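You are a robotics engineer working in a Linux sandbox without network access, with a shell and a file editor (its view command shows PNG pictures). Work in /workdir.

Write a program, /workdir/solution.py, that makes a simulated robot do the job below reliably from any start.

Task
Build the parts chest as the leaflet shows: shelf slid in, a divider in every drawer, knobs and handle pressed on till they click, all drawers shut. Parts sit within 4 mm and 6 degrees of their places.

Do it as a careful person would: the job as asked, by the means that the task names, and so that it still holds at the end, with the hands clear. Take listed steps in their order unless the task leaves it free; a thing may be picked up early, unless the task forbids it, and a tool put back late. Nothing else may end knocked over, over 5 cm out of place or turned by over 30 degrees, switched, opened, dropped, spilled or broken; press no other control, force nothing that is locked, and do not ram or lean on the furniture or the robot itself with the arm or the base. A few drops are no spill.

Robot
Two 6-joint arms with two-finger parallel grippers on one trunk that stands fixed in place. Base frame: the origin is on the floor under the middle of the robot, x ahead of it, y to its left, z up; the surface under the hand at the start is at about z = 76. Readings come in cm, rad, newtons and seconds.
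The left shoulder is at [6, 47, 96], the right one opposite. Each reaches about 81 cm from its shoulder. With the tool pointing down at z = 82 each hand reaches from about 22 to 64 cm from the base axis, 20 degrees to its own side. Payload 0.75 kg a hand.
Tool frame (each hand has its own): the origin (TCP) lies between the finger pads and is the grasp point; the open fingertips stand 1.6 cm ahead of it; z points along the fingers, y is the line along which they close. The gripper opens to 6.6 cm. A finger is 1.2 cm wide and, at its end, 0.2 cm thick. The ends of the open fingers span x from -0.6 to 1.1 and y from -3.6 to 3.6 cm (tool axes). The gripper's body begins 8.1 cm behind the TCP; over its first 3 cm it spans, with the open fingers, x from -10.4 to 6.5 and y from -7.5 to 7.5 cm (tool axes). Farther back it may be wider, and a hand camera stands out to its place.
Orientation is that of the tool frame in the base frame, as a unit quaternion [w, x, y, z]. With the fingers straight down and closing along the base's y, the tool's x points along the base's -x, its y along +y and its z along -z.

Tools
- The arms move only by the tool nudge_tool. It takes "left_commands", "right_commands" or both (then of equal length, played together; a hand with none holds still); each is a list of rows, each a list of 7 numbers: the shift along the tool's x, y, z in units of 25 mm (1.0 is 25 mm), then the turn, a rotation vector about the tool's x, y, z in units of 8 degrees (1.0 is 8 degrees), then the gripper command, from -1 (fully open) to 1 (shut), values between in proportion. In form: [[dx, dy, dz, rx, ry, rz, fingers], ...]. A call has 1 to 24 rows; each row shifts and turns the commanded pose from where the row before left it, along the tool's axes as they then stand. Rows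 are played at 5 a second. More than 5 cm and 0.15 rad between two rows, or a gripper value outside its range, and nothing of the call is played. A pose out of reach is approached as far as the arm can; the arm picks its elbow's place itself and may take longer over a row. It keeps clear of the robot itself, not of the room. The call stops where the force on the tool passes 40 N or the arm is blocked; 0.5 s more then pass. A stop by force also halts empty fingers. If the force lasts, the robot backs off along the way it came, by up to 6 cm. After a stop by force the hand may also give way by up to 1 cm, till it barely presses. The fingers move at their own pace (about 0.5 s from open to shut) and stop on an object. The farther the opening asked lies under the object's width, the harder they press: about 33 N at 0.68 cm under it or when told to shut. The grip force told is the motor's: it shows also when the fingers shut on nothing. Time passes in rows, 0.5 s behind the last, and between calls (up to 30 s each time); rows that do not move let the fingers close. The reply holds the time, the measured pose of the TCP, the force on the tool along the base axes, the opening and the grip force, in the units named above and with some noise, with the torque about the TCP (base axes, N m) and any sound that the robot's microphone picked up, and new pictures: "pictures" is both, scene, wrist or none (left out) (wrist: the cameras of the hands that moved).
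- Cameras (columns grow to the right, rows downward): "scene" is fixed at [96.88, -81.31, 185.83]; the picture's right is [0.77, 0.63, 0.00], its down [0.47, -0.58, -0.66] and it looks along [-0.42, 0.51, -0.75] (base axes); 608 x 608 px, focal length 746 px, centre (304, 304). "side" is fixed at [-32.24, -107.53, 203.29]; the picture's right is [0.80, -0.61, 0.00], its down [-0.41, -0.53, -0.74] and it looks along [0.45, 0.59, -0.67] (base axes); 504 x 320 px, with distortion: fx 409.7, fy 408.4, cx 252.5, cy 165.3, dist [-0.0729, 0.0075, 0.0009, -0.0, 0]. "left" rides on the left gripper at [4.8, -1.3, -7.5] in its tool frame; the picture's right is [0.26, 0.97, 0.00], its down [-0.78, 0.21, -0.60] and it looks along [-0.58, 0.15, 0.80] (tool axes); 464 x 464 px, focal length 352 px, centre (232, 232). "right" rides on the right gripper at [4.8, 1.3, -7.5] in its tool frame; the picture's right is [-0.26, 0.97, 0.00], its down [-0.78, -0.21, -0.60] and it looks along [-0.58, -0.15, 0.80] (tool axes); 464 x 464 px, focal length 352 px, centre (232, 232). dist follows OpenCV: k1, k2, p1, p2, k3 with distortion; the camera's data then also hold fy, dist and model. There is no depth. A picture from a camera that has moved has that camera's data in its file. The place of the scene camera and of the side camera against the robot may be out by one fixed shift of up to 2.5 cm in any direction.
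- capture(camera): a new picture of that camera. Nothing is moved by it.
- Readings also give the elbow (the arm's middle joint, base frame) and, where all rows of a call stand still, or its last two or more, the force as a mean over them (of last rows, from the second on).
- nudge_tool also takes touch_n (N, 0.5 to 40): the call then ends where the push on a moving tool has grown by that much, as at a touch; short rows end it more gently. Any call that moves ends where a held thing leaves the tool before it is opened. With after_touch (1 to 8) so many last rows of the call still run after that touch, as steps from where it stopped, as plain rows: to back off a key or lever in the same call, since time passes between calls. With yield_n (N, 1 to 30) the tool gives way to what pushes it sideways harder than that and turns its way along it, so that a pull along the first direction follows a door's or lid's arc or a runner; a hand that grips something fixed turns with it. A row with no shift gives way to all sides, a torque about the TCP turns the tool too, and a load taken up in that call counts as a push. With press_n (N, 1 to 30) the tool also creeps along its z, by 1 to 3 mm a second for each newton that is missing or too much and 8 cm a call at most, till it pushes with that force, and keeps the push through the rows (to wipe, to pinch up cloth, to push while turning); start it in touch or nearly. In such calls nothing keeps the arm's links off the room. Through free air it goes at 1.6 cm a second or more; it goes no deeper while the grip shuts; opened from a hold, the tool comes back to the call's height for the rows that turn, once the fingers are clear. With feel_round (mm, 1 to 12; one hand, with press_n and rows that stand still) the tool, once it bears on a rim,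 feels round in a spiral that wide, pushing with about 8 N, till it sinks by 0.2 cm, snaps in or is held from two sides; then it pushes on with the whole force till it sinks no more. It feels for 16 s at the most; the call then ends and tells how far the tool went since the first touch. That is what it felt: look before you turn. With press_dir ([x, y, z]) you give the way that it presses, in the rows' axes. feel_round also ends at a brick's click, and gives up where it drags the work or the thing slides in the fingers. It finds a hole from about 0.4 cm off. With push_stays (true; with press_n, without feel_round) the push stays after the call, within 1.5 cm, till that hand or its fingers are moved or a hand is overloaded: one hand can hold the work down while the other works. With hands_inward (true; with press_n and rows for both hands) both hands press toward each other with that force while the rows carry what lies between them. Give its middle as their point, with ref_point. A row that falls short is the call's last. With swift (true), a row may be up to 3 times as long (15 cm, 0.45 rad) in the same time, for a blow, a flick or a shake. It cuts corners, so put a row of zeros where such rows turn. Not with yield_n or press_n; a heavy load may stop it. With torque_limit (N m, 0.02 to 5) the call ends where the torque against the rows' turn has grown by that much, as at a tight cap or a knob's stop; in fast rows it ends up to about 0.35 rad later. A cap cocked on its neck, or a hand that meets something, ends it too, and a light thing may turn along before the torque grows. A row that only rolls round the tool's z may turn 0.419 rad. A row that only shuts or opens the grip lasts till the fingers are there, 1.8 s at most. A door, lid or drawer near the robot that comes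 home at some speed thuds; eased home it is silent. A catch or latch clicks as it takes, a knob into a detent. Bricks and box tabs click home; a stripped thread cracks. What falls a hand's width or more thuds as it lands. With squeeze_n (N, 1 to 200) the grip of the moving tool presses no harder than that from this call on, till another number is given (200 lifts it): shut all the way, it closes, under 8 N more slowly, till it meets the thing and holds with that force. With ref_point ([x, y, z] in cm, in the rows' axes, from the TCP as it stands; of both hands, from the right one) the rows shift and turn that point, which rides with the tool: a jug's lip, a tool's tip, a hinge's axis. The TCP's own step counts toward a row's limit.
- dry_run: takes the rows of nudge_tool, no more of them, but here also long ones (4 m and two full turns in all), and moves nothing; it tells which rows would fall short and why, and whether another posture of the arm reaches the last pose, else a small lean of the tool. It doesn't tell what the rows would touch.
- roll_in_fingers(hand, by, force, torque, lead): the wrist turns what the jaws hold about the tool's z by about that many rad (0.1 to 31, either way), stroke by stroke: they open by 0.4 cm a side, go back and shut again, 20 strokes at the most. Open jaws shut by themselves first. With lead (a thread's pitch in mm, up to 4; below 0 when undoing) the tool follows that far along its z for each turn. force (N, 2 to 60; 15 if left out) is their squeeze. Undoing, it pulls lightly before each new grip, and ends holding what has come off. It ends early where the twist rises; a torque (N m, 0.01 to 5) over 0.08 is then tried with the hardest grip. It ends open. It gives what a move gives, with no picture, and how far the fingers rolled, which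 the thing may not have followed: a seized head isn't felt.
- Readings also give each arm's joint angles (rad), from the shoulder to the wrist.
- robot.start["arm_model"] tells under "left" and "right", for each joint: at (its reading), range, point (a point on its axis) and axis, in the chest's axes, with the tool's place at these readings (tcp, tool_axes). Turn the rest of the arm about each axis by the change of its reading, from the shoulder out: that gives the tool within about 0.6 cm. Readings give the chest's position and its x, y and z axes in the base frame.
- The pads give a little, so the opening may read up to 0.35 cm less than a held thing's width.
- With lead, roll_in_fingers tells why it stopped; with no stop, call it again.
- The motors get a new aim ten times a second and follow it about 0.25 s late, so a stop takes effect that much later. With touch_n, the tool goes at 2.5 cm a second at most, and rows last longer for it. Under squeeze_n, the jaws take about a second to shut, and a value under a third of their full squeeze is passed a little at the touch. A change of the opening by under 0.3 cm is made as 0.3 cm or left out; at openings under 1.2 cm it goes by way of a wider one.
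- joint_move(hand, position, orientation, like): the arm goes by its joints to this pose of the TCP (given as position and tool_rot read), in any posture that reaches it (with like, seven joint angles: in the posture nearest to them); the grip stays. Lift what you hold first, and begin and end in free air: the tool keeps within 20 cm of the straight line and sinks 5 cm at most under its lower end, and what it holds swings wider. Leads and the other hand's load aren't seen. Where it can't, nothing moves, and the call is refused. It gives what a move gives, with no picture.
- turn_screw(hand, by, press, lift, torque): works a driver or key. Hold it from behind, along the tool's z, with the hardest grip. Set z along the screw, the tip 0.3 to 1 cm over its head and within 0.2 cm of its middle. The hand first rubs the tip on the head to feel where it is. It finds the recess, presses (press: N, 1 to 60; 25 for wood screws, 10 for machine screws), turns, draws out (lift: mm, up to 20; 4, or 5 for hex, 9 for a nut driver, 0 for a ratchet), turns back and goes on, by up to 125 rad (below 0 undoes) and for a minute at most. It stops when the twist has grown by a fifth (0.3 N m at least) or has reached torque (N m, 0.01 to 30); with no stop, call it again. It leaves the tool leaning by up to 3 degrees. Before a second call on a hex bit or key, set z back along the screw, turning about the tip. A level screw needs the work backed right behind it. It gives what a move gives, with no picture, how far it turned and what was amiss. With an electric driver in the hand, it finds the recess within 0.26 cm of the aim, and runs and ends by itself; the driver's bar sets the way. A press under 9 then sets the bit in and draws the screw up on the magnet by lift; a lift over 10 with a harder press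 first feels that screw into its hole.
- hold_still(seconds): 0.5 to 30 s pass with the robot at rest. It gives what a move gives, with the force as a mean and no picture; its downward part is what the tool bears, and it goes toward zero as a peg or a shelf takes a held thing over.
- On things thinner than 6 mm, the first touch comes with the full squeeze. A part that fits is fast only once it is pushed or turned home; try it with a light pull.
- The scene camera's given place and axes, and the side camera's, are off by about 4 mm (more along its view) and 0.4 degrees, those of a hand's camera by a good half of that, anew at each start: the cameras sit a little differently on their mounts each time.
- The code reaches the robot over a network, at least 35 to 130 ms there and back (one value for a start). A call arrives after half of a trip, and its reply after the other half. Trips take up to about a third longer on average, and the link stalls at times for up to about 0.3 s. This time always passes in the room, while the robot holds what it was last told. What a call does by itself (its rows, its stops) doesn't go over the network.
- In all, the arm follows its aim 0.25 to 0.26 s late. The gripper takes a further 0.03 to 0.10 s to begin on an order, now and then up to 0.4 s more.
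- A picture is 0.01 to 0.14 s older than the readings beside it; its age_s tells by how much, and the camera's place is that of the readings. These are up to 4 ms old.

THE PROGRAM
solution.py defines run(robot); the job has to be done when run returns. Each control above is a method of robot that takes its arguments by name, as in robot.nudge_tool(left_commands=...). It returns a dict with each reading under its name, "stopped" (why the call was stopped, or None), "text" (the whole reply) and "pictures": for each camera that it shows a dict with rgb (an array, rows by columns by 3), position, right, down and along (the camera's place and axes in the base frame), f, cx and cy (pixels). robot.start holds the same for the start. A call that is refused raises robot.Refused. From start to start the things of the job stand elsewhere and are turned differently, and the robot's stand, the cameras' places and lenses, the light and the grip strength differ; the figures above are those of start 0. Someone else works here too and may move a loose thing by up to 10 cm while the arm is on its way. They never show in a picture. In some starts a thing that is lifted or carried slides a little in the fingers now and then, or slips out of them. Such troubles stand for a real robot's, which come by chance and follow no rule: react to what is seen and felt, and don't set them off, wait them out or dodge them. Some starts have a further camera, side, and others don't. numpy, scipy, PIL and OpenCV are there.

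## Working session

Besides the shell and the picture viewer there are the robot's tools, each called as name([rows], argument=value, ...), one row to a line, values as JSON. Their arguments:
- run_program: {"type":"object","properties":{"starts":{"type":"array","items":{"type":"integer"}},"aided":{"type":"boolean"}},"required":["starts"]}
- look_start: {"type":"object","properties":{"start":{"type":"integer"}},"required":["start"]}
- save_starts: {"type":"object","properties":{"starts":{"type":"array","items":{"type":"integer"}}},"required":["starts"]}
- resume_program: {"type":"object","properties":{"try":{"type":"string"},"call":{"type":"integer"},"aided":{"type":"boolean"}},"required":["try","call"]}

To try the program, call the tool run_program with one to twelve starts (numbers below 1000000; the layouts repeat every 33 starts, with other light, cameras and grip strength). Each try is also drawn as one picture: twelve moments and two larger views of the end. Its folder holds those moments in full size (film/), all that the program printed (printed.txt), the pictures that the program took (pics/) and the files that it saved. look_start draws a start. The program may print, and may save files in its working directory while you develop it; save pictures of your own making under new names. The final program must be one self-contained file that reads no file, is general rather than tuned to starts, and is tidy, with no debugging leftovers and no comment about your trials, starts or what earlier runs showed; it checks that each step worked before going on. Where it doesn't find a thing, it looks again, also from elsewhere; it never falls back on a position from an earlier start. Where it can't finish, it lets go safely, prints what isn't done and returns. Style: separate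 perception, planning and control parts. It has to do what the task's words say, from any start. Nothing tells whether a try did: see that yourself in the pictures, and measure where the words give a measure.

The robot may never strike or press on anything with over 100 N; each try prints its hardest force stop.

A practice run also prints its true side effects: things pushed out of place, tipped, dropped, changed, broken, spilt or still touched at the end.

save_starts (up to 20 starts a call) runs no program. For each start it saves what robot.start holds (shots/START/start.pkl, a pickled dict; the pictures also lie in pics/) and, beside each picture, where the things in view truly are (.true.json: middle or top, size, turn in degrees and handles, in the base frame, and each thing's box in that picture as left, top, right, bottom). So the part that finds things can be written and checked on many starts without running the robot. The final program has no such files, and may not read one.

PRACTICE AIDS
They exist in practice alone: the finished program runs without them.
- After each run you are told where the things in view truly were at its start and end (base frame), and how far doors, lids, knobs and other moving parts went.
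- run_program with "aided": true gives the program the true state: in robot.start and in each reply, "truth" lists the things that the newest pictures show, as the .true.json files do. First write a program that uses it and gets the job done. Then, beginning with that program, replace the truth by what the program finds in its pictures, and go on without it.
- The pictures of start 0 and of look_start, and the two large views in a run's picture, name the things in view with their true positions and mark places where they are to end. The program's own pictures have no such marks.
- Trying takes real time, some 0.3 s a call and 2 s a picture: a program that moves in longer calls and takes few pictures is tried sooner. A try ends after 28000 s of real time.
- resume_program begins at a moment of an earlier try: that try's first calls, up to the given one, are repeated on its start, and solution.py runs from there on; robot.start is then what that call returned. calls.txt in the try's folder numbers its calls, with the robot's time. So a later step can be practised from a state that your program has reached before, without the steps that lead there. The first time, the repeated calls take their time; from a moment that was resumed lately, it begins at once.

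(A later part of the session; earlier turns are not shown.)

```bash
cd /workdir/dev; cat src/52_grips.py; sed -n 150,175p src/25_shapes.py; sed -n 30,100p src/48_closeup.py; sed -n 185,215p src/40_edges.py; sed -n 1,135p src/55_routes.py
```

```text
# ---------------------------------------------------------------------------
# Planning: the ways to hold each part
# ---------------------------------------------------------------------------


class Grip:
    """The tool's pose in a part's frame, given by the fingertips' place and angles in degrees.

    The hand may lean at the approach; the part then rights itself in the fingers.
    They close to the width, or to at most the slack more.
    """

    def __init__(self, tips, yaw, pitch, width, opening, cost=0.0, lean=0.0, slack=0.0, resting=np.eye(4)):
        self.pose, self.approach = (inverse(resting) @ pose(tips, tool_axes(yaw * DEG, pitch * DEG, angle * DEG))
                                    @ pose(-FINGERTIP) for angle in (0, lean))
        self.tips, self.yaw, self.pitch, self.lean = np.array(tips, float), yaw, pitch, lean
        self.width, self.slack, self.opening, self.cost = width, slack, opening, cost

    def price(self, arm):
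        return self.cost + 1.5 * arm.setbacks[self]


def lowest_tips(pitch, gap):
    """The height of the fingertips' middle when their lower corner is a gap above a surface."""
    return gap + 0.5 * abs(math.sin(pitch * DEG))


CASE_GRIPS = [Grip((0, y, CASE_TOP + lowest_tips(pitch, 0.05)), yaw, pitch, 1.4, 3.2,
                   pitch / 25 + abs(math.cos(yaw * DEG)))
              for y in (-SOCKET_Y, SOCKET_Y) for yaw in np.add.outer((0, 180), (0, 45, 67.5, 90, 112.5, 135)).flat
              for pitch in (0, 20, 35)]

SHELF_GRIPS = [Grip((x * math.cos(yaw * DEG), y, SHELF_PLATE + lowest_tips(pitch, 0.15 + abs(lean) / 60)), yaw, pitch,
                    0.12, 2.0, abs(lean) / 2.5 + abs(x) / 5 + 2 * (pitch > 45), lean, abs(lean) / 35)
               for y in (-RIB_Y, RIB_Y) for yaw in (0, 180) for lean in (0, -8, 8, -16, 16, -24, 24, -31, 31)
               for x, pitch in ((0, 0), (0, 20), (0, 40), (-2.7, 25), (-2.7, 40), (-2.7, 50))
               if abs(lean) < 20 or pitch < 30]

DIVIDER_GRIPS = [Grip((0, 0, DIVIDER_TOP - 1.1), yaw, pitch, 0.16, 1.8, pitch / 20)
                 for yaw in (90, -90) for pitch in (0, 15, 30)]


def drawer_grips(yaw, toll):
    """A drawer that is held far from its middle may swivel in the fingers; toll is the cost of each cm of that."""
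    return [Grip((x * math.cos(yaw * DEG), 0, z), yaw, pitch, 5.1, 6.2, toll * abs(x) + (z > 2) * 2 + (pitch < 0))
            for z in (1.4, 2.4)
            for x, pitch in ((-2.6, 25), (-2.6, 42), (2.3, -20), (2.3, 0), (0, 0), (0.5, 20), (1, 40))]


DRAWER_GRIPS = drawer_grips(0, 0.7) + drawer_grips(180, 0.7)
SPARE_GRIPS = [Grip((x * math.cos(yaw * DEG), 0, 1.4), yaw, pitch, 5.1, 6.2, 3)
               for yaw in (0, 180) for x, pitch in ((-2.6, 13), (-1.2, 22), (0.5, 30), (2, 35))]

# To slide a drawer in, the camera has to look toward the case
SLIDING_GRIPS = drawer_grips(0, 0.2)

# While a drawer gets its knob the hand leans back from its front, to leave room for the other one
HOLDING_GRIPS = [Grip((x, 0, 1.4), yaw, pitch, 5.1, 6.2, cost)
                 for x, yaw, pitch, cost in ((0.5, 180, 42, 0), (2.6, 180, 42, 10), (2.3, 0, -20, 14))]

WALL_GRIPS = [Grip((x, math.sin(yaw * DEG), DRAWER_TOP - 1.1), yaw, pitch, 0.12, 2.0, 7)
              for x in (-4.1, 4.1) for yaw in (-90, 90) for pitch in (0, 25, 45)]
TUMBLED_GRIPS = [Grip(Z * (outline.high[2] - 1.8), yaw, pitch, 2 * outline.high[1], 2 * outline.high[1] + 1.1, 2,
                      resting=frame) for frame, outline in TUMBLES for yaw in (0, 180) for pitch in (0, 20)]
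OVERTURNED_GRIPS = [Grip(grip.tips, grip.yaw, grip.pitch, grip.width, grip.opening, grip.cost, resting=UPSIDE_DOWN)
                    for grip in DRAWER_GRIPS + SPARE_GRIPS]


def knob_grip(yaw, pitch, opening, cost, slack=0.0, gap=0.2, back=1.1, ahead=0.0):
    """Along the knob the fingers take it that far back from its neck; across it they span its pin, too."""
    middle = -X * np.interp(abs(math.sin(yaw * DEG)), (0, 1), (back, 0.45))
    ahead += 0.4 * math.sin(pitch * DEG)
    tips = middle + ahead * rot_z(yaw * DEG)[:, 0] + Z * (lowest_tips(pitch, gap) - KNOB_RADIUS)
    return Grip(tips, yaw, pitch, KNOB_RADIUS * 2, opening, cost, slack=slack)


KNOB_GRIPS = [knob_grip(yaw, pitch, opening, (pitch < 0) + (opening < 3))
              for yaw in (0, 180) for pitch in (-20, 0, 22, 40) for opening in (3.2, 2.4)]
ROUGH_KNOB_GRIPS = ([knob_grip(yaw, pitch, 3.4, 3 + pitch / 20 + 2 * (yaw % 90 == 60), slack=0.9)
                     for yaw in range(0, 360, 30) if yaw % 180 for pitch in (0, 25, 40, 49)]
                    + [knob_grip(yaw, 49, 3.2, 3) for yaw in (0, 180)])
# For a knob that has rolled against something
TIGHT_KNOB_GRIPS = [knob_grip(yaw, pitch, min(3.1, 2.4 + 1.1 * abs(math.sin(yaw * DEG))), 9, 0.9, 0.45, 0.8, ahead)
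                    for yaw in range(0, 360, 15) for pitch, ahead in ((20, -0.3), (0, 0.3), (20, 0.3))]

LEG_GRIPS = [Grip((BAR_Z - 0.95 + 0.35 * math.sin(pitch * DEG), y, lowest_tips(pitch, 0.05)), yaw,
                  pitch * math.cos(yaw * DEG), 0.95, 2.0, (25 - pitch) / 10, resting=HANDLE_LYING)
             for y in (-SOCKET_Y, SOCKET_Y) for yaw in (0, 180) for pitch in (15, 25)]
LYING_GRIPS = ([Grip((0, y, lowest_tips(pitch, 0.05)), yaw, pitch, 0.93, 2.4, abs(y) / 2 + pitch / 20,
                     resting=HANDLE_LYING)
                for y in (-1.8, 0, 1.8) for yaw in (-90, 90) for pitch in (0, 20, 40)]
               + [Grip((BAR_Z - 0.95 + 0.35 * math.sin(pitch * DEG) * math.cos(yaw * DEG), y, lowest_tips(pitch, 0.05)),
                       yaw, pitch, 0.95, 2.0, 2 + pitch / 20, slack=0.2, resting=HANDLE_LYING)
                  for y in (-SOCKET_Y, SOCKET_Y) for yaw in (0, 180) for pitch in (0, 20, 40)])
BAR_GRIPS = [Grip((0, 0, BAR_Z - 0.9), yaw, pitch, 0.93, 2.6, abs(pitch) / 20)
             for yaw in (-90, 90) for pitch in (-15, 0, 15, 30)]

GRIPS = {CASE: CASE_GRIPS, SHELF: SHELF_GRIPS, DIVIDER: DIVIDER_GRIPS, DRAWER: DRAWER_GRIPS + SPARE_GRIPS,
         KNOB: KNOB_GRIPS + ROUGH_KNOB_GRIPS + TIGHT_KNOB_GRIPS, HANDLE: LEG_GRIPS + LYING_GRIPS + BAR_GRIPS}
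STANCES = {KNOB: [pose(Z * KNOB_RADIUS)], HANDLE: [HANDLE_LYING, HANDLE_STANDING]}

# Where the shut fingertips bear on a part to push it home
PUSHES = {SHELF: [Grip((-4.7, y, -0.4), 0, pitch, 0, 0, abs(pitch - 36) / 10)
                  for y in (-RIB_Y, RIB_Y) for pitch in (36, 45)],
          DRAWER: [Grip((-DRAWER_END - KNOB_LENGTH - 0.4, 0, 1.5), 0, pitch, 0, 0, abs(pitch - 36) / 10)
                   for pitch in (36, 45)],
          DIVIDER: [Grip(Z * DIVIDER_TOP, yaw, pitch, 0, 0, pitch / 10) for yaw in (0, 180) for pitch in (0, 15)],
          HANDLE: [Grip(Z * BAR_Z - WIRE_RADIUS * tool_axes(yaw * DEG, pitch * DEG)[:, 2], yaw, pitch, 0, 0,
                        abs(pitch) / 8 + abs(lean) / 15, lean)
                   for yaw in (0, 180) for pitch in (-10, 0, 10, 20) for lean in (0, -20, 20, -35, 35)]}


def grips_for(thing):
    """A drawer can also be taken by an end wall that has no knob."""
    walls = [grip for grip in WALL_GRIPS if thing.shape is DRAWER and (grip.tips[0] > 0 or not thing.parts(KNOB))]
    return OVERTURNED_GRIPS if thing.overturned else GRIPS[thing.shape] + walls + TUMBLED_GRIPS * thing.askew

KNOB_RADIUS, KNOB_LENGTH, PIN_LENGTH = 0.8, 1.6, 0.8
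KNOB = Shape(
    "knob", [(-KNOB_LENGTH, 0, -0.8, 0.8, -0.8, 0.8), (0, PIN_LENGTH, -0.3, 0.3, -0.3, 0.3)], [], opaque=False,
    lumps=[lathed((-1.6, 0.66), (-1.53, 0.76), (-1.4, 0.81), (-1.0, 0.82), (-0.55, 0.81), (0, 0.68)),
           lathed((0, 0.31), (0.3, 0.31), (0.6, 0.31), (0.8, 0.18))])

WIRE_RADIUS, BAR_Z, HANDLE_PIN = 0.46, 2.55, 0.7
COLLAR, PIN = lathed((0, 0.6), (0.2, 0.6), (0.3, 0.5)), lathed((0, 0.28), (-0.3, 0.28), (-0.56, 0.28), (-0.72, 0.17))
HANDLE = Shape(
    "handle",
    [(-0.46, 0.46, -3.8, 3.8, 2.1, 3.0), *paired(-0.5, 0.5, 3.5, 4.5, 0, 2.2),
     *paired(-0.28, 0.28, 3.72, 4.28, -HANDLE_PIN, 0)],
    both_sides(strokes((0, 0, BAR_Z), (0, 2.8, BAR_Z), (0, 3.4, 2.39), (0, 3.84, 1.95), (0, 4, 1.35), (0, 4, 0.4),
                       radius=WIRE_RADIUS)),
    piece=0.5, inset=0.13, emphasis=(0.5, 2, 1.3),
    lumps=[lump[:, ::-1] + Y * y for y in (-SOCKET_Y, SOCKET_Y) for lump in (COLLAR, PIN)])
HANDLE_LYING, HANDLE_STANDING = pose((BAR_Z, 0, 0.62), rot_y(-93.5 * DEG)), pose(Z * HANDLE_PIN)

CASE_MARKS = Shape(
    "floor and ribs", [],
    SILL_EDGES + both_sides(strokes((-4.3, RIB_Y, 2.73), (3.0, RIB_Y, 2.73))
                            + strokes((-4.3, 8.35, CASE_FLOOR), (3.0, 8.35, CASE_FLOOR))), opaque=False)
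DRAWER_MARKS = Shape(
    "hole and groove", [],
    circle(HOLE, 0.38, Y, Z, 10)
    lower = [shifted(frame, drop * down) for drop in (0.7, 1.3, 1.9, 2.5)]
    return aside + lower + [swivelled(thing, low, tool, 16 * DEG) for low in lower]


def hanging_frames(thing, frame, tool):
    return [shifted(swivelled(thing, frame, tool, angle * DEG), -Z * drop)
            for angle in range(60, 121, 10) for drop in (0, 0.8, 1.6, 2.4)]


def stray_edges(shape, frame, view):
    """The share of a plain box's outline in a picture that is taken up by edges which are not its own."""
    corners = view.project(apply(frame, list(itertools.product(*zip(shape.low, shape.high)))))[0]
    outline = cv2.convexHull(np.clip(corners, -9000, 9000).astype(np.int32))
    inside = cv2.fillConvexPoly(np.zeros_like(view.clear), outline, 1)
    points, spans = seen_pieces(shape, frame, view, Solids([(shape, frame)]))
    pieces = view.project(np.stack([points - spans / 2, points + spans / 2], 1))[0]
    cv2.polylines(inside, pieces.astype(np.int32), False, 0, 9)
    contrast = np.hypot(*np.gradient(view.tones[..., 0]))[inside & view.clear > 0]
    return float(ramp(contrast, 0.02, 0.05).sum() / (len(contrast) + 1))


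def fit_held(thing, frame, view, others):
    """The frame of the thing between the fingers, which may have slid from a frame; None if it does not show.

    A drawer's end looks alike in many poses, so a fair fit near the frame is not given up for a better one.
    """
    def fit_from(start, method=fit_edges):
        ways = held_ways(thing.shape, view.tool, start, 0.2, 3 * DEG)
        fitted, support, count = method(thing.look, start, [view], ways, others)
        stray = stray_edges(thing.look, fitted, view) if thing.shape is DRAWER else 0.0
        return fitted, support - max(0.0, stray - 0.1), count

    def far_fits(frames, least_support, least_count):
        return [fit for fit in map(fit_from, frames(thing, frame, view.tool))
                if fit[1] > least_support and fit[2] >= least_count
                and apply(fit[0], thing.underside)[:, 2].min() > TABLE_Z - 0.6]

    fits = [fit_from(frame, fit_edges if thing.shape is DRAWER else fit_widely)]
    if thing.shape is DRAWER and fits[0][1] < 0.7:
        fits = [fit_from(frame, fit_widely)] + far_fits(slid_frames, 0.76, 12) + far_fits(hanging_frames, 0.79, 20)
    elif thing.shape is not HANDLE and fits[0][1] < 0.68:
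        fits += far_fits(slid_frames, 0.68, 0)
    fitted, support, count = max(fits, key=lambda fit: fit[1] - 4 / (fit[2] + 1) + 0.05 * (fit is fits[0]))
    log("hold", thing.shape.name, dd(frame, fitted), round(support, 2), count, len(fits))
    shot("h", view, thing.placed(fitted))
    return fitted if support > 0.55 else None


def fit_seated(part, target, frame, way, view):
    """How far a part is short of its seat on a target at some frame, or None if it does not show there."""
    others = [(target.shape, frame)] + [entry for other in target.fitted if other is not part
                                        for entry in other.placed(frame @ other.frame) if entry[0].opaque]
    ways = [np.r_[frame[:3, :3] @ axis * (0.3 if axis @ way else 0.07), 0, 0, 0] for axis in np.eye(3)]
    ways.append(np.r_[0, 0, 0, Z * 0.7 * DEG])
    fitted, support, count = fit_widely(part.look, frame @ part.frame, [view], ways, others)
    log("seated", part.shape.name, dd(frame @ part.seat, fitted), round(support, 2), count, true_offset(None, part.shape, target, part.seat))
    shot("home", view, part.placed(fitted))
    shows = support > (0.78 if part.shape is HANDLE else 0.55) and count >= 8
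    return float((part.seat - inverse(frame) @ fitted)[:3, 3] @ way) if shows else None
def free_ways(shift, turn):
    return np.diag([shift] * 3 + [turn] * 3)


def level_ways(shift, turn):
    return [np.r_[X * shift, 0, 0, 0], np.r_[Y * shift, 0, 0, 0], np.r_[0, 0, 0, Z * turn]]


def tilting_ways(lift, tilt):
    return [np.r_[Z * lift, 0, 0, 0], np.r_[0, 0, 0, X * tilt], np.r_[0, 0, 0, Y * tilt]]


def held_ways(shape, tool, frame, slide, swivel):
    """A thing between the pads may slide along them and swivel on them. The handle's rod also rolls between them."""
    x, y, z = tool[:3, :3].T
    turns = [x * DEG, y * swivel, z * DEG]
    if shape is HANDLE:
        rod = max(frame[:3, :3].T, key=lambda axis: abs(axis @ x))
        turns = [1.5 * rod * swivel, 2 * y * swivel, cross(rod, y) * DEG]
    lever = frame[:3, 3] - apply(tool, Z * 0.8)
    return ([np.r_[shift, 0, 0, 0] for shift in (x * slide, y * 0.04, z * slide)]
            + [np.r_[cross(turn, lever), turn] for turn in turns])
# ---------------------------------------------------------------------------
# Planning: routes by which parts get from grip to grip
# ---------------------------------------------------------------------------

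HOVER = 3.5
MOVE_PRICE = 8.0


class NoWay(Failure):
    """Planning finds no way."""


def movable(thing):
    return thing.shape in PARTS and thing.shape is not DIVIDER and not thing.parts(DRAWER)


def hovering(tools, height=HOVER, up=Z):
    """The poses from which the hand goes down to these."""
    return shifted(tools, height * (0.5 * up - 0.5 * tools[..., :3, 2]))


def clearing_height(thing, grip):
    """The height of hovering at which the fingertips are just above the thing that they are to take."""
    return 3.8 if thing.shape is DRAWER and grip.width > 1 else 1.9


def pose_costs(arm, relief, tools, opening):
    """What it costs a hand to come down to each pose."""
    costs = arm.strain(tools)
    reached = np.flatnonzero(costs < np.inf)
    above = hovering(tools[reached])
    costs[reached] = np.maximum(costs[reached], arm.strain(above)) + relief.crowding(tools[reached], opening)
    costs[reached[~relief.clears_hand(above, opening, 0.4)]] = np.inf
    return costs


def putting_costs(arm, relief, tools, opening):
    """A thing is not put where a hand could only just take it again, and rather where it can come straight down."""
    costs = pose_costs(arm, relief, tools, opening)
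    good = np.flatnonzero(costs < 7)
    costs[costs >= 7] = np.inf
    costs[good] += np.minimum(arm.strain(shifted(tools[good], 7 * Z)) / 4, 3)
    return costs


def grip_costs(arm, relief, frames, grips):
    """A table of costs, with a row for each frame of the part and a column for each grip."""
    return np.stack([pose_costs(arm, relief, frames @ grip.approach, grip.opening) + grip.price(arm)
                     for grip in grips], 1)


def way_costs(ways, relief, frames):
    """For each frame of a part, the costs of the ways (arm, grip, cost of going on) to take it."""
    return np.stack([pose_costs(arm, relief, frames @ grip.approach, grip.opening) + grip.price(arm) + onward
                     for arm, grip, onward in ways], 1)


def readiness(ways, relief, frames):
    return way_costs(ways, relief, frames).min(1)


def away_from(places, reach):
    def worth(relief, frames):
        gaps = np.min([np.linalg.norm(frames[:, :2, 3] - place[:2, 3], axis=1) for place in places], axis=0)
        return np.where(gaps > reach, 0.0, np.inf)
    return worth


def before_case(case, points):
    """Which points lie in the space before the case's front, where parts are slid in."""
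    local = apply(inverse(case), points)
    return (local[..., 0] < 0) & (local[..., 0] > -21) & (np.abs(local[..., 1]) < 12.5)


def ways_out(world, thing):
    """The shift that draws a thing out of the case's mouth, if it lies partly in it."""
    for case in world.all(CASE):
        x, y, z = apply(inverse(case.frame) @ thing.frame, thing.underside).T
        depth = np.max(x[(x < CASE.high[0] - 0.5) & (np.abs(y) < CASE.high[1] - 0.5) & (z < CASE_TOP - 1)]
                       - CASE_FRONT, initial=0)
        if depth > 0.2 and case is not thing:
            yield 0.4 * Z - (depth + 1.2) * case.frame[:3, 0]


def stances(thing):
    """The ways in which a thing can rest, the one nearest to its present attitude first."""
    if thing.overturned:
        return [UPSIDE_DOWN, ON_ITS_BACK]
    tumbled = [frame for frame, _ in TUMBLES if thing.askew and frame[2, :3] @ thing.frame[2, :3] > 0.9]
    return sorted(STANCES.get(thing.shape, [np.eye(4)]) + tumbled, key=lambda frame: -frame[2, :3] @ thing.frame[2, :3])


def drawers_passed(world, start, places):
    """How many open drawers lie under the straight way from a place to each of some others."""
    ways = np.linspace(start[:2], places[:, :2], 12)
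    return sum(np.linalg.norm(ways - drawer.frame[:2, 3], axis=2).min(0) < 4.5 for drawer in world.all(DRAWER))


def free_spots(world, relief, thing, postures, step=2.0):
    """Frames at which a thing can rest in some stances on the bare bench; tight, far or hindering ones cost more."""
    places = np.stack(np.meshgrid(np.arange(world.edge + 3, 68, step), np.arange(-62, 62, step)), -1).reshape(-1, 2)
    places = np.c_[places, np.zeros(len(places))]
    places = places[relief.under(places, 1.0) == 0]
    frames = np.vstack([shifted(np.tile(flat_pose(0, 0, yaw * DEG) @ stance, (len(places), 1, 1)), places)
                        for stance in postures for yaw in range(0, 360, 15 if thing.shape is CASE else 30)])
    points = apply_each(frames, thing.underside)
    free = (points[..., 0].min(1) > world.edge + 1.0) & (relief.under(points, 0.8).max(1) == 0)
    frames, points = frames[free], points[free]
    costs = (2.5 * (relief.under(points, 2.0).max(1) > 0) + 1.0 * (points[..., 0].min(1) < world.edge + 3)
             + np.linalg.norm(frames[:, :3, 3] - thing.frame[:3, 3], axis=1) * (1 + 2 * len(world.shunned)) / 12)
    for frame in world.shunned:
        costs += 2 * MOVE_PRICE * (np.linalg.norm(frames[:, :2, 3] - frame[:2, 3], axis=1) < 5)
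    for case in world.all(CASE):
        if case is not thing:
            costs += 4.0 * before_case(case.frame, points).any(1)
    if thing.shape in (KNOB, HANDLE):
        costs += 5.0 * drawers_passed(world, thing.frame[:3, 3], frames[:, :3, 3])
    return frames, costs


def fragility(worth, relief, frames):
    """How much dearer it is to go on from each frame of finite worth if the thing comes to stand a little off it."""
    costs = []
    for x, y, yaw in ((0, 0, 0), (1, 1, 1), (1, -1, -1), (-1, 1, -1), (-1, -1, 1)):
        off = shifted(frames, (0.3 * x, 0.3 * y, 0))
        off[:, :3, :3] = rot_z(1.5 * yaw * DEG) @ frames[:, :3, :3]
        costs.append(worth(relief, off))
    return np.max(costs, axis=0) - costs[0]


def case_touches(cases, points, margins):
    """Which frames of the case come within their margins of some of the points."""
    local = (points - cases[:, None, :3, 3]) @ cases[:, :3, :3]
    return np.all(np.abs(local) < CASE.high + np.reshape(margins, (-1, 1)), axis=2).any(1)
```

```bash
cd /workdir/dev; cat src/30_views.py | sed -n 1,110p; cat lib.py; cat devtail.py; sed -n 315,380p src/70_skills.py; sed -n 1,75p src/45_finding.py
```

```text
# ---------------------------------------------------------------------------
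# Perception: pictures and self-calibration
# ---------------------------------------------------------------------------


STUFFS = ("bench", "steel", "wood", "red", "green", "glare")


class View:
    """One picture of a hand's camera; its place and colours follow that arm's calibration."""

    def __init__(self, picture, arm, motors, opening):
        self.rgb = picture["rgb"]
        self.focal = picture["f"]
        self.centre = np.array([picture["cx"], picture["cy"]]) - 0.5
        self.arm, self.motors, self.opening = arm, motors, opening
        self.update()

    def update(self):
        self.tool = self.arm.forward(self.motors + self.arm.offsets)
        self.camera = self.tool @ self.arm.mount

    def tones(self):
        """Lightness, warmth and greenness on a log scale, in which a change counts alike in light and shade."""
        balanced = cv2.transform(self.rgb.astype(np.float32), np.c_[np.diag(1 / self.arm.bench_colour), [16] * 3])
        logs = cv2.log(cv2.GaussianBlur(balanced, (0, 0), 0.7))
        return cv2.transform(logs, np.array([[1 / 3, 1 / 3, 1 / 3], [1.5, 0, -1.5], [-1, 2, -1]]))

    def stuffs(self):
        """For each stuff, how much each pixel looks like it, from 0 to 255."""
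        light, warm, green = cv2.split(cv2.blur(self.tones, (3, 3)))
        leafy = ramp(green, 0.09, 0.17) * ramp(warm, 0.1, -0.05)
        layers = (ramp(np.abs(warm), 0.17, 0.1) * ramp(np.abs(green), 0.07, 0.04) * ramp(light, 3.7, 4.1),
                  ramp(warm, -0.1, -0.3) * (1 - leafy), ramp(warm, 0.2, 0.4) * ramp(green, -0.12, -0.02),
                  ramp(green, -0.15, -0.35), leafy, ramp(cv2.blur(self.rgb, (3, 3)).max(2), 238.0, 250.0))
        return {name: (255 * layer).astype(np.uint8) for name, layer in zip(STUFFS, layers)}

    def clear(self):
        """The pixels that the hand's own fingers leave free."""
        mask = np.ones(self.rgb.shape[:2], np.uint8)
        for side, index in itertools.product((1, -1), range(len(FINGER) - 1)):
            corners = np.vstack([finger_corners(FINGER[index + k], self.opening, side) for k in (0, 1)])
            pixels, depths = self.project(apply(self.tool, corners))
            hull = cv2.convexHull(np.clip(pixels[depths > 0.2], -9000, 9000).astype(np.int32))
            cv2.fillConvexPoly(mask, hull, 0)
        return cv2.erode(mask, np.ones((9, 9), np.uint8), borderValue=0)

    def sample(self, image, points):
        cells = np.clip(self.project(points)[0] + 0.5, 0, np.array(image.shape[1::-1]) - 1).astype(int)
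        return image[cells[..., 1], cells[..., 0]]

    def frames(self, points):
        pixels, depths = self.project(points)
        return (depths > 1) & np.all((pixels > 4) & (pixels < np.array(self.rgb.shape[1::-1]) - 5), axis=-1)

    def shows(self, points):
        return self.frames(points) & (self.sample(self.clear, points) > 0)

    def shows_in_hand(self, points):
        """Which points lie between the fingers with neither finger before them."""
        local, eye = apply(inverse(self.tool), points), self.arm.mount[:3, 3]
        x, y, z = (local + np.linspace(0.01, 0.6, 25)[:, None, None] * (eye - local)).T
        low, high, inner, _ = (np.interp(-z, -FINGER[:, 0], column) for column in FINGER.T[1:])
        blocked = (z < 1.7) & (x > low - 0.1) & (x < high + 0.1) & (np.abs(y) > self.opening / 2 + inner - 0.02)
        between = (np.abs(local[:, 1]) < self.opening / 2 + 0.3) & (np.abs(local[:, 2]) < 5)
        return self.frames(points) & between & ~blocked.any(1)

    def project(self, points):
        """Pixels and depths of points in the base frame."""
        local = (np.asarray(points, float) - self.camera[:3, 3]) @ self.camera[:3, :3]
        depth = local[..., 2]
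        return local[..., :2] / np.maximum(depth, 1e-3)[..., None] * self.focal + self.centre, depth

    def rays(self, pixels):
        flat = (np.asarray(pixels, float) - self.centre) / self.focal
        return flat @ self.camera[:3, :2].T + self.camera[:3, 2]

    def on_level(self, pixels, z):
        rays = self.rays(pixels)
        return self.camera[:3, 3] + rays * ((z - self.camera[2, 3]) / np.minimum(rays[..., 2:], -1e-3))

    def level_homography(self, corner, cell, z):
        """From the cells of a level grid (columns along x, rows along y) to pixels."""
        lens = np.array([[self.focal, 0, self.centre[0]], [0, self.focal, self.centre[1]], [0, 0, 1]])
        origin = np.array([corner[0], corner[1], z]) - self.camera[:3, 3]
        return lens @ self.camera[:3, :3].T @ np.c_[X * cell, Y * cell, origin]


def warp(image, homography, size):
    return cv2.warpPerspective(image, homography, size, flags=cv2.INTER_LINEAR | cv2.WARP_INVERSE_MAP)


def bench_colour(views):
    """The bench's colour in one camera's pictures: the commonest among the bright pixels."""
    pixels = np.vstack([view.rgb[::6, ::6][view.clear[::6, ::6] > 0] for view in views]).astype(float)
    logs = np.log(pixels[(pixels.mean(1) > 90) & (pixels.max(1) < 250)] + 1)
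    logs -= logs.mean(1, keepdims=True)
    colour = np.median(logs, axis=0)
    for _ in range(5):
        colour = logs[np.linalg.norm(logs - colour, axis=1) < 0.05].mean(0)
    return np.exp(colour)


def bench_features(view, cell=0.1, size=520):
    """Pixels, places and descriptors of the specks on the bench, found in a view from straight above."""
    middle = view.on_level(view.centre, TABLE_Z)[:2]
    corner = middle - cell * size / 2
import os
os.environ.setdefault('OPENBLAS_NUM_THREADS','1')
import glob,pickle,time,sys,json
for _f in sorted(glob.glob('/workdir/dev/src/*.py')): exec(compile(open(_f).read(),_f,'exec'))
from mont import mont
np.set_printoptions(precision=2,suppress=True,linewidth=200)
def start_of(s): return pickle.load(open(f'/workdir/shots/{s%33}/start.pkl','rb'))
def log_views(d,arms):
    V=[]
    for l in pickle.load(open(d+'/log.pkl','rb')):
        c=l['side']; rep=l['rep']
        if c in rep['pictures']: V.append(View(rep['pictures'][c],arms[c],arms[c].motor_angles(rep),rep[c+'_opening']))
    return V
class Lazy(View):
    def __init__(s,d,e,arms):
        s.d,s.at,s.call=d,e['at'],e['call']; s.focal=e['f']; s.centre=np.array([231.5,231.5]); s.arm,s.motors,s.opening=arms[e['side']],e['motors'],e['opening']; s.update()
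    def rgb(s):
        f=open(s.d+'/shots.bin','rb'); f.seek(s.at[0]); return cv2.imdecode(np.frombuffer(f.read(s.at[1]),np.uint8),1)
def load_run(d):
    D=pickle.load(open(d+'/dump.pkl','rb')); s=int(d.rstrip('/').split('start')[-1])
    arms={k:Arm(k,start_of(s)) for k in SIDES}
    for k in arms: arms[k].set_calibration(D['cal'][k])
    V={}
    for tag,L in D['saved'].items():
        V[tag]=[]
        for e in L:
            if 'at' in e:
                V[tag].append(Lazy(d,e,arms)); continue
            rgb=cv2.imdecode(e['png'],1); pic=dict(rgb=rgb,f=e['f'],cx=rgb.shape[1]/2,cy=rgb.shape[0]/2)
            if e['side']: v=View(pic,arms[e['side']],e['motors'],e['opening'])
            else:
                C=e['camera']; v=View(dict(pic,right=C[:3,0],down=C[:3,1],along=C[:3,2],position=C[:3,3]))
            v.call=e['call']; V[tag].append(v)
    for k,a in arms.items():
        if 'white' in D: a.bench_colour=D['white'][k]
        elif 'tour' in V: a.bench_colour=bench_colour([v for v in V['tour'] if v.arm is a])
    return D,arms,V
def bgr(v,scale=1,gamma=1):
    im=(255*(v.rgb[...,::-1]/255.)**gamma).astype(np.uint8)
    return cv2.resize(im,None,fx=scale,fy=scale,interpolation=cv2.INTER_CUBIC) if scale!=1 else im.copy()
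def flip(im): return cv2.rotate(im,cv2.ROTATE_180)
def rect(v,o,u,w,ur,wr,ppc=60,gamma=1,grid=True,gain=1):
    """picture of the plane o+a*u+b*w; a to the right, b upward"""
    o,u,w=map(lambda a:np.array(a,float),(o,u,w))
    a=np.arange(ur[0],ur[1],1/ppc); b=np.arange(wr[1],wr[0],-1/ppc)
    P=o+a[None,:,None]*u+b[:,None,None]*w
    px,_=v.project(P)
    im=cv2.remap(np.clip(bgr(v,1,gamma)*float(gain),0,255).astype(np.uint8),px[...,0].astype(np.float32),px[...,1].astype(np.float32),cv2.INTER_CUBIC)
    if grid:
        for x in np.arange(np.ceil(ur[0]),ur[1]):
            for y in np.arange(np.ceil(wr[0]),wr[1]):
                c=(int(round((x-ur[0])*ppc)),int(round((wr[1]-y)*ppc)))
                cv2.drawMarker(im,c,(255,255,0) if x and y else (0,0,255),cv2.MARKER_CROSS,7,1)
    return im
def draw(v,placed,scale=2,gamma=.8,im=None,mask=False,others=()):
    im=bgr(v,scale,gamma) if im is None else im
    if mask:
        for c in cv2.findContours(cv2.resize(v.clear,None,fx=scale,fy=scale,interpolation=0),cv2.RETR_LIST,cv2.CHAIN_APPROX_SIMPLE)[0]: cv2.polylines(im,[c],True,(255,0,255),1)
    for sh,F in placed:
        P,S=seen_pieces(sh,F,v,Solids([(sh,F)]*sh.opaque+list(others)))
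        for a,b in zip(v.project(P-S*.3)[0],v.project(P+S*.3)[0]):
            cv2.line(im,tuple(((a+.5)*scale*16-8).astype(int).tolist()),tuple(((b+.5)*scale*16-8).astype(int).tolist()),(0,255,255),1,cv2.LINE_AA,4)
    return im
def desc(F): return np.r_[F[:3,3],yaw_of(F)/DEG,np.degrees(np.arccos(np.clip(F[2,2],-1,1)))]
def crop(v,p,half=8,size=280,placed=(),gamma=.9,others=()):
    """crop around 3D point p, about +-half cm"""
    c,d=v.project(np.array(p,float)); r=half*v.focal/d; k=size/(2*r)
    M=np.array([[k,0,size/2-k*c[0]],[0,k,size/2-k*c[1]]])
    im=cv2.warpAffine(bgr(v,1,gamma),M,(size,size),flags=cv2.INTER_CUBIC)
    for sh,F in placed:
        P,S=seen_pieces(sh,F,v,Solids([(sh,F)]*sh.opaque+list(others)))
        for a,b in zip(v.project(P-S*.25)[0],v.project(P+S*.25)[0]):
            cv2.line(im,tuple(((a*k+M[:,2])*16).astype(int).tolist()),tuple(((b*k+M[:,2])*16).astype(int).tolist()),(0,255,255),1,cv2.LINE_AA,4)
    return flip(im)
SHAPES={s.name:s for s in list(globals().values()) if isinstance(s,Shape)}
def things_of(d): return [(SHAPES[n],F) for n,F in pickle.load(open(d+'/things.pkl','rb'))]
def yaw_of(frame): return math.atan2(frame[1, 0], frame[0, 0])
def wrap(angle): return (angle + math.pi) % (2 * math.pi) - math.pi
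def dd(A,B):
    d=difference(np.eye(4),inverse(A)@B); return np.r_[d[:3],d[3:]/DEG].round(2)
log=shot=keep=report=extras=true_offset=lambda *a:None
def where():
    import traceback
    return '>'.join(f.name for f in traceback.extract_tb(sys.exc_info()[2])[1:])
import pickle, time
np.set_printoptions(precision=2, suppress=True, linewidth=200)
CALLS = []; RIG = []
class Spy:
    """logs all calls (without pixels, which the run folder keeps)"""
    def __init__(s, robot): s.r = robot; s.start = robot.start; s.Refused = robot.Refused; s.last = robot.start
    def __getattr__(s, name):
        f = getattr(s.r, name)
        def call(**kw):
            rep = f(**kw); s.last = rep
            CALLS.append((name, kw, {k: v for k, v in rep.items() if k != 'pictures'}))
            return rep
        return call
LOGF = open('log.txt', 'w', buffering=1)
T0 = time.time()
def log(*a):
    if a[0] in ('=====', 'FAILURE'): a += (f'cpu{time.process_time():.0f} w{time.time() - T0:.0f}',)
    if a[0] == 'TAKE' and RIG: print(f'[{len(CALLS)}]', 'sag', *[(h.sag * 1000).round().astype(int) for h in RIG[0].hands.values()], file=LOGF)
    print(f'[{len(CALLS)}]', *a, file=LOGF)
_pp = plan_path
def plan_path(arm, relief, other, start, goal, openings, thing=None, hold=None):
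    opening = max(openings); load = thing and apply(hold, thing.underside)
    try: return _pp(arm, relief, other, start, goal, openings, thing, hold)
    except NoWay:
        def info(T):
            c = [m for m in (1.4, .6, 0, -.5) if relief.clears_hand(T[None], opening, max(m, 0), m)[0] and (load is None or relief.clears(T[None], load, max(m, 0), floor=min(m, .8))[0])]
            return f'p{T[:3,3].round(0)} z{T[:3,2].round(1)} q{arm.solve(T).round(1)} clear{c[:1]} gap{gap_between(body_balls(arm,T,opening),other):.0f}'
        log('NOPATH', arm.side, load is not None, info(start)); log('NOPATH', info(goal))
        raise
SAVED = {}; BIN = open('shots.bin', 'wb')
def keep(tag, views):
    for v in (views if isinstance(views, list) else [views]):
        if not hasattr(v, 'at'):
            b = cv2.imencode('.png', v.rgb)[1].tobytes(); v.at = (BIN.tell(), len(b)); BIN.write(b); BIN.flush()
        SAVED.setdefault(tag, []).append(dict(at=v.at, side=v.arm.side if v.arm else None, motors=v.motors, opening=v.opening, camera=v.camera, f=v.focal, call=len(CALLS)))
FITS = []
def shot(tag, view, placed=()):
    keep(tag, view); FITS.append((tag, len(SAVED[tag]) - 1, [(s.name, f.copy()) for s, f in placed]))
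def desc(F): return np.r_[F[:3, 3], yaw_of(F) / DEG, np.degrees(np.arccos(np.clip(F[2, 2], -1, 1)))]
def dd(A, B):
    d = difference(np.eye(4), inverse(A) @ B); return np.r_[d[:3], d[3:] / DEG].round(2)
def dump(rig):
    pickle.dump(dict(calls=CALLS, saved=SAVED, cal={s: h.arm.calibration for s, h in rig.hands.items()}, white={s: h.arm.bench_colour for s, h in rig.hands.items()}, fits=FITS), open('dump.pkl', 'wb'))
def truth(rig, name):
    return [t for t in rig.robot.last.get('truth', []) if name in t['name']]
def where():
    import traceback,sys
    return '>'.join(f.name for f in traceback.extract_tb(sys.exc_info()[2])[1:])
def run(robot):
    rig = Rig(Spy(robot)); RIG.append(rig)
    try: experiment(rig)
    except Exception:
        import traceback; log(traceback.format_exc()); print(traceback.format_exc().splitlines()[-1][-150:])
    finally: dump(rig)
def usecal(rig, name):
    for s, c in pickle.load(open('/workdir/dev/' + name, 'rb')).items(): rig.hands[s].arm.set_calibration(c)
def st(h, tag=''):
    log(tag, h.side, 'p', h.tool[:3, 3], 'aim', h.arm.forward(h.aim + h.arm.offsets + h.sag)[:3, 3], 'F', h.force, 'open', h.opening, h.squeeze, h.rig.robot.last['stopped'], *[f'{k}={v}' for k, v in h.rig.robot.last.items() if 'allow' not in k and not k.startswith('left j') and k.split('_')[0] not in ('left', 'right', 'clock', 'text', 'pictures', 'stopped', 'chest position', 'chest axes', 'truth')])
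NAMES = {'case': 'case', 'shelf': 'ribbed shelf', 'drawer': 'steel drawer', 'divider': 'drawer divider', 'knob': 'red knob', 'handle': 'handle'}
def last_truth():
    for n, kw, r in CALLS[::-1]:
        if r.get('truth'): return r['truth']
    return []
def true_of(shape, frame):
    c = apply(frame, shape.middle); T = last_truth(); T = T['things'] if isinstance(T, dict) else T
    T = [t for t in T if NAMES[shape.name] in t['name'] and 'strip' not in t['name']]
    return min(T, key=lambda t: np.linalg.norm(t['centre'] - c)) if T else None
def true_offset(w, shape, target, seat, frame=None):
    """true centre of the part from its seated centre, in the target's axes"""
    a, b = true_of(shape, target.frame @ seat if frame is None else frame), true_of(target.shape, target.frame)
    if not a or not b: return None
    R = target.frame[:3, :3]
    if R[2, 2] > 0.999:
        yaw = (b['yaw'] + 90) * DEG; yaw += math.pi * (abs(wrap(yaw - yaw_of(target.frame))) > 1.6)
        if abs(wrap(yaw - yaw_of(target.frame))) < 0.1: R = rot_z(yaw)
    return (R.T @ (np.array(a['centre']) - b['centre']) + target.shape.middle - apply(seat, shape.middle)).round(2)
def report(d, views):
    est = apply(inverse(d.anchor) @ d.part.frame, d.part.shape.middle) - apply(d.seat, d.part.shape.middle)
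    tr = true_offset(None, d.part.shape, d.target, d.seat, d.part.frame)
    log('SIGHT', d.part.shape.name, 'lead', d.offset(), 'rot', dd(d.anchor @ d.seat, d.part.frame)[3:], 'ERR', None if tr is None else (est - tr).round(2))
    for v in views:
        own = v.arm is d.hand.arm; T = d.anchor if own else d.target.frame
        shot('o' if own else 'w', v, d.target.placed(T) + d.part.placed(T @ inverse(d.anchor) @ d.part.frame))
def extras(r):
    return [l[:200] for l in r['text'].splitlines() if not l.startswith(('left_', 'right_', 'chest', 'clock', 'stops so', 'left joints', 'right joints', 'truth'))]
def yaw_of(frame): return math.atan2(frame[1, 0], frame[0, 0])
def wrap(angle): return (angle + math.pi) % (2 * math.pi) - math.pi
    def back_out(self, hand):
        """Brings a hand into free air after a failure; if it has no thing any more, that is lost."""
        if hand.grip:
            hand.arm.setbacks[hand.grip] += 1
            if hand.held and not hand.feels_thing():
                hand.held.frame = hand.tool @ hand.hold
                self.world.lose(hand.held)
            if hand.held not in self.world.things:
                hand.release()
        hand.push = np.zeros(6)
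        with contextlib.suppress(Failure):
            hand.move(hand.arm.within_reach(shifted(hand.tool, 2 * Z)) if hand.refuge is None else hand.refuge)

    def regroup(self):
        """Frees the hands and looks the bench over. A divider would not stand, so it stays in the hand."""
        for hand in self.hands:
            self.back_out(hand)
        for hand in self.hands:
            if hand.held and hand.held.shape is DIVIDER:
                self.travel(hand, hand.arm.within_reach(shifted(hand.origin, 2.5 * Z)))
            elif hand.held:
                self.put_down(hand)
        for hand in self.free_hands:
            self.withdraw(hand)
        self.survey()

    def withdraw(self, hand):
        """Parks a hand, by way of a place straight above if no path is found."""
        try:
            self.park(hand)
        except NoWay:
            hand.move(hand.arm.within_reach(shifted(hand.tool, 6 * Z)))
            self.park(hand)

    def let_go(self):
        """Puts down whatever the hands hold and takes them out of the way."""
        for hand in self.hands:
            with contextlib.suppress(*MISHAPS):
                self.back_out(hand)
                if hand.held:
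                    self.put_down(hand)
            with contextlib.suppress(*MISHAPS):
                if hand.held:
                    lowering = straight(hand.tool, shifted(hand.tool, -12 * Z), 0.5)
                    self.rig.play({hand: hand.rows_along([lowering])}, touch_n=6)
                    hand.release()
                self.withdraw(hand)
# ---------------------------------------------------------------------------
# Perception: finding things by their colour in charts of the bench
# ---------------------------------------------------------------------------

WHOLE_BENCH = np.array([(30.0, -76.0), (86.0, 68.0)])


class Chart:
    """Several views laid over each other on a level grid; columns run along x and rows along y."""

    def __init__(self, views, area=WHOLE_BENCH, cell=0.35):
        self.views, self.corner, self.cell = views, np.array(area[0], float), cell
        self.size = tuple(int(count) for count in (area[1] - self.corner) / cell)
        self.places = self.corner + cell * np.stack(np.meshgrid(*map(np.arange, self.size)), -1)

    def cell_at(self, frame):
        return tuple(np.round((frame[:2, 3] - self.corner) / self.cell).astype(int)[::-1])

    def share(self, stuff, height, prior=0.0):
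        """How far the views agree that each cell at a height shows a stuff, and the weight of those views."""
        total, weight = np.zeros((2, *self.size[::-1]), np.float32)
        for view in self.views:
            homography = view.level_homography(self.corner, self.cell, TABLE_Z + height)
            columns, rows = (np.arange(count, dtype=np.float32) for count in self.size)
            depth = (homography[2, 0] * columns + homography[2, 2]).astype(np.float32) \
                + (homography[2, 1] * rows).astype(np.float32)[:, None]
            usable = view.clear if stuff == "green" else view.clear & (view.stuffs["green"] < 128)
            layers = warp(cv2.merge([view.stuffs[stuff] * usable, usable * 255]), homography, self.size)
            sharpness = np.where(depth > 1, 30 / np.maximum(depth, 18), 0) ** 3 / 255
            total += sharpness * layers[..., 0]
            weight += sharpness * layers[..., 1]
        return (total + 0.15 * prior) / (weight + 0.15), weight

    def covered(self, outline):
        cells = np.round((np.asarray(outline)[:, :2] - self.corner) / self.cell * 16).astype(np.int32)
        return cv2.fillConvexPoly(np.zeros(self.size[::-1], np.uint8), cv2.convexHull(cells), 1, shift=4) > 0

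    def stencil(self, rectangles, yaw, radius):
        image = np.zeros((2 * radius + 1,) * 2, np.uint8)
        for x0, x1, y0, y1 in rectangles:
            corners = np.array([(x0, y0), (x1, y0), (x1, y1), (x0, y1)]) @ rot_z(yaw)[:2, :2].T
            cv2.fillConvexPoly(image, np.round((corners / self.cell + radius) * 16).astype(np.int32), 255, shift=4)
        return image.astype(np.float32)

    def matches(self, share, inside, around, yaws, apart, most, least=0.3):
        """The best poses and scores of a pattern that has the stuff inside and none around it."""
        radius = int(np.max(np.hypot(*np.abs(np.array(around)).reshape(-1, 2, 2).max(2).T)) / self.cell) + 2
        best, turned = np.full(share.shape, -1, np.float32), np.zeros(share.shape)
        for yaw in yaws:
            core = self.stencil(inside, yaw, radius)
            rim = np.maximum(self.stencil(around, yaw, radius) - cv2.dilate(core, None), 0)
            score = cv2.filter2D(share, -1, core / core.sum() - rim / rim.sum(), borderType=cv2.BORDER_CONSTANT)
            turned[score > best] = yaw
            best = np.maximum(best, score)
        found = []
        while len(found) < most and best.max() > least:
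            cell = np.unravel_index(best.argmax(), best.shape)
            found.append((flat_pose(*self.places[cell], turned[cell]), float(best[cell])))
            best[np.linalg.norm(self.places - self.places[cell], axis=2) < apart] = -1
        return found

    def slabs(self, share, shape, most, least=0.3, rim=1.2, step=7.5):
        """Poses and scores of patches with a shape's outline."""
        x, y = shape.high[:2] - self.cell / 2
        return self.matches(share, [(-x, x, -y, y)], [(-x - rim, x + rim, -y - rim, y + rim)],
                            np.arange(-90, 90, step) * DEG, 1.8 * min(x, y), most, least)


def around(frame, reach):
    return frame[:2, 3] + np.array([[-reach], [reach]])


def nearest_views(views, frame, count):
    """The views that show a place, the closest first."""
    showing = [view for view in views if view.shows(frame[:3, 3] + Z)]
```

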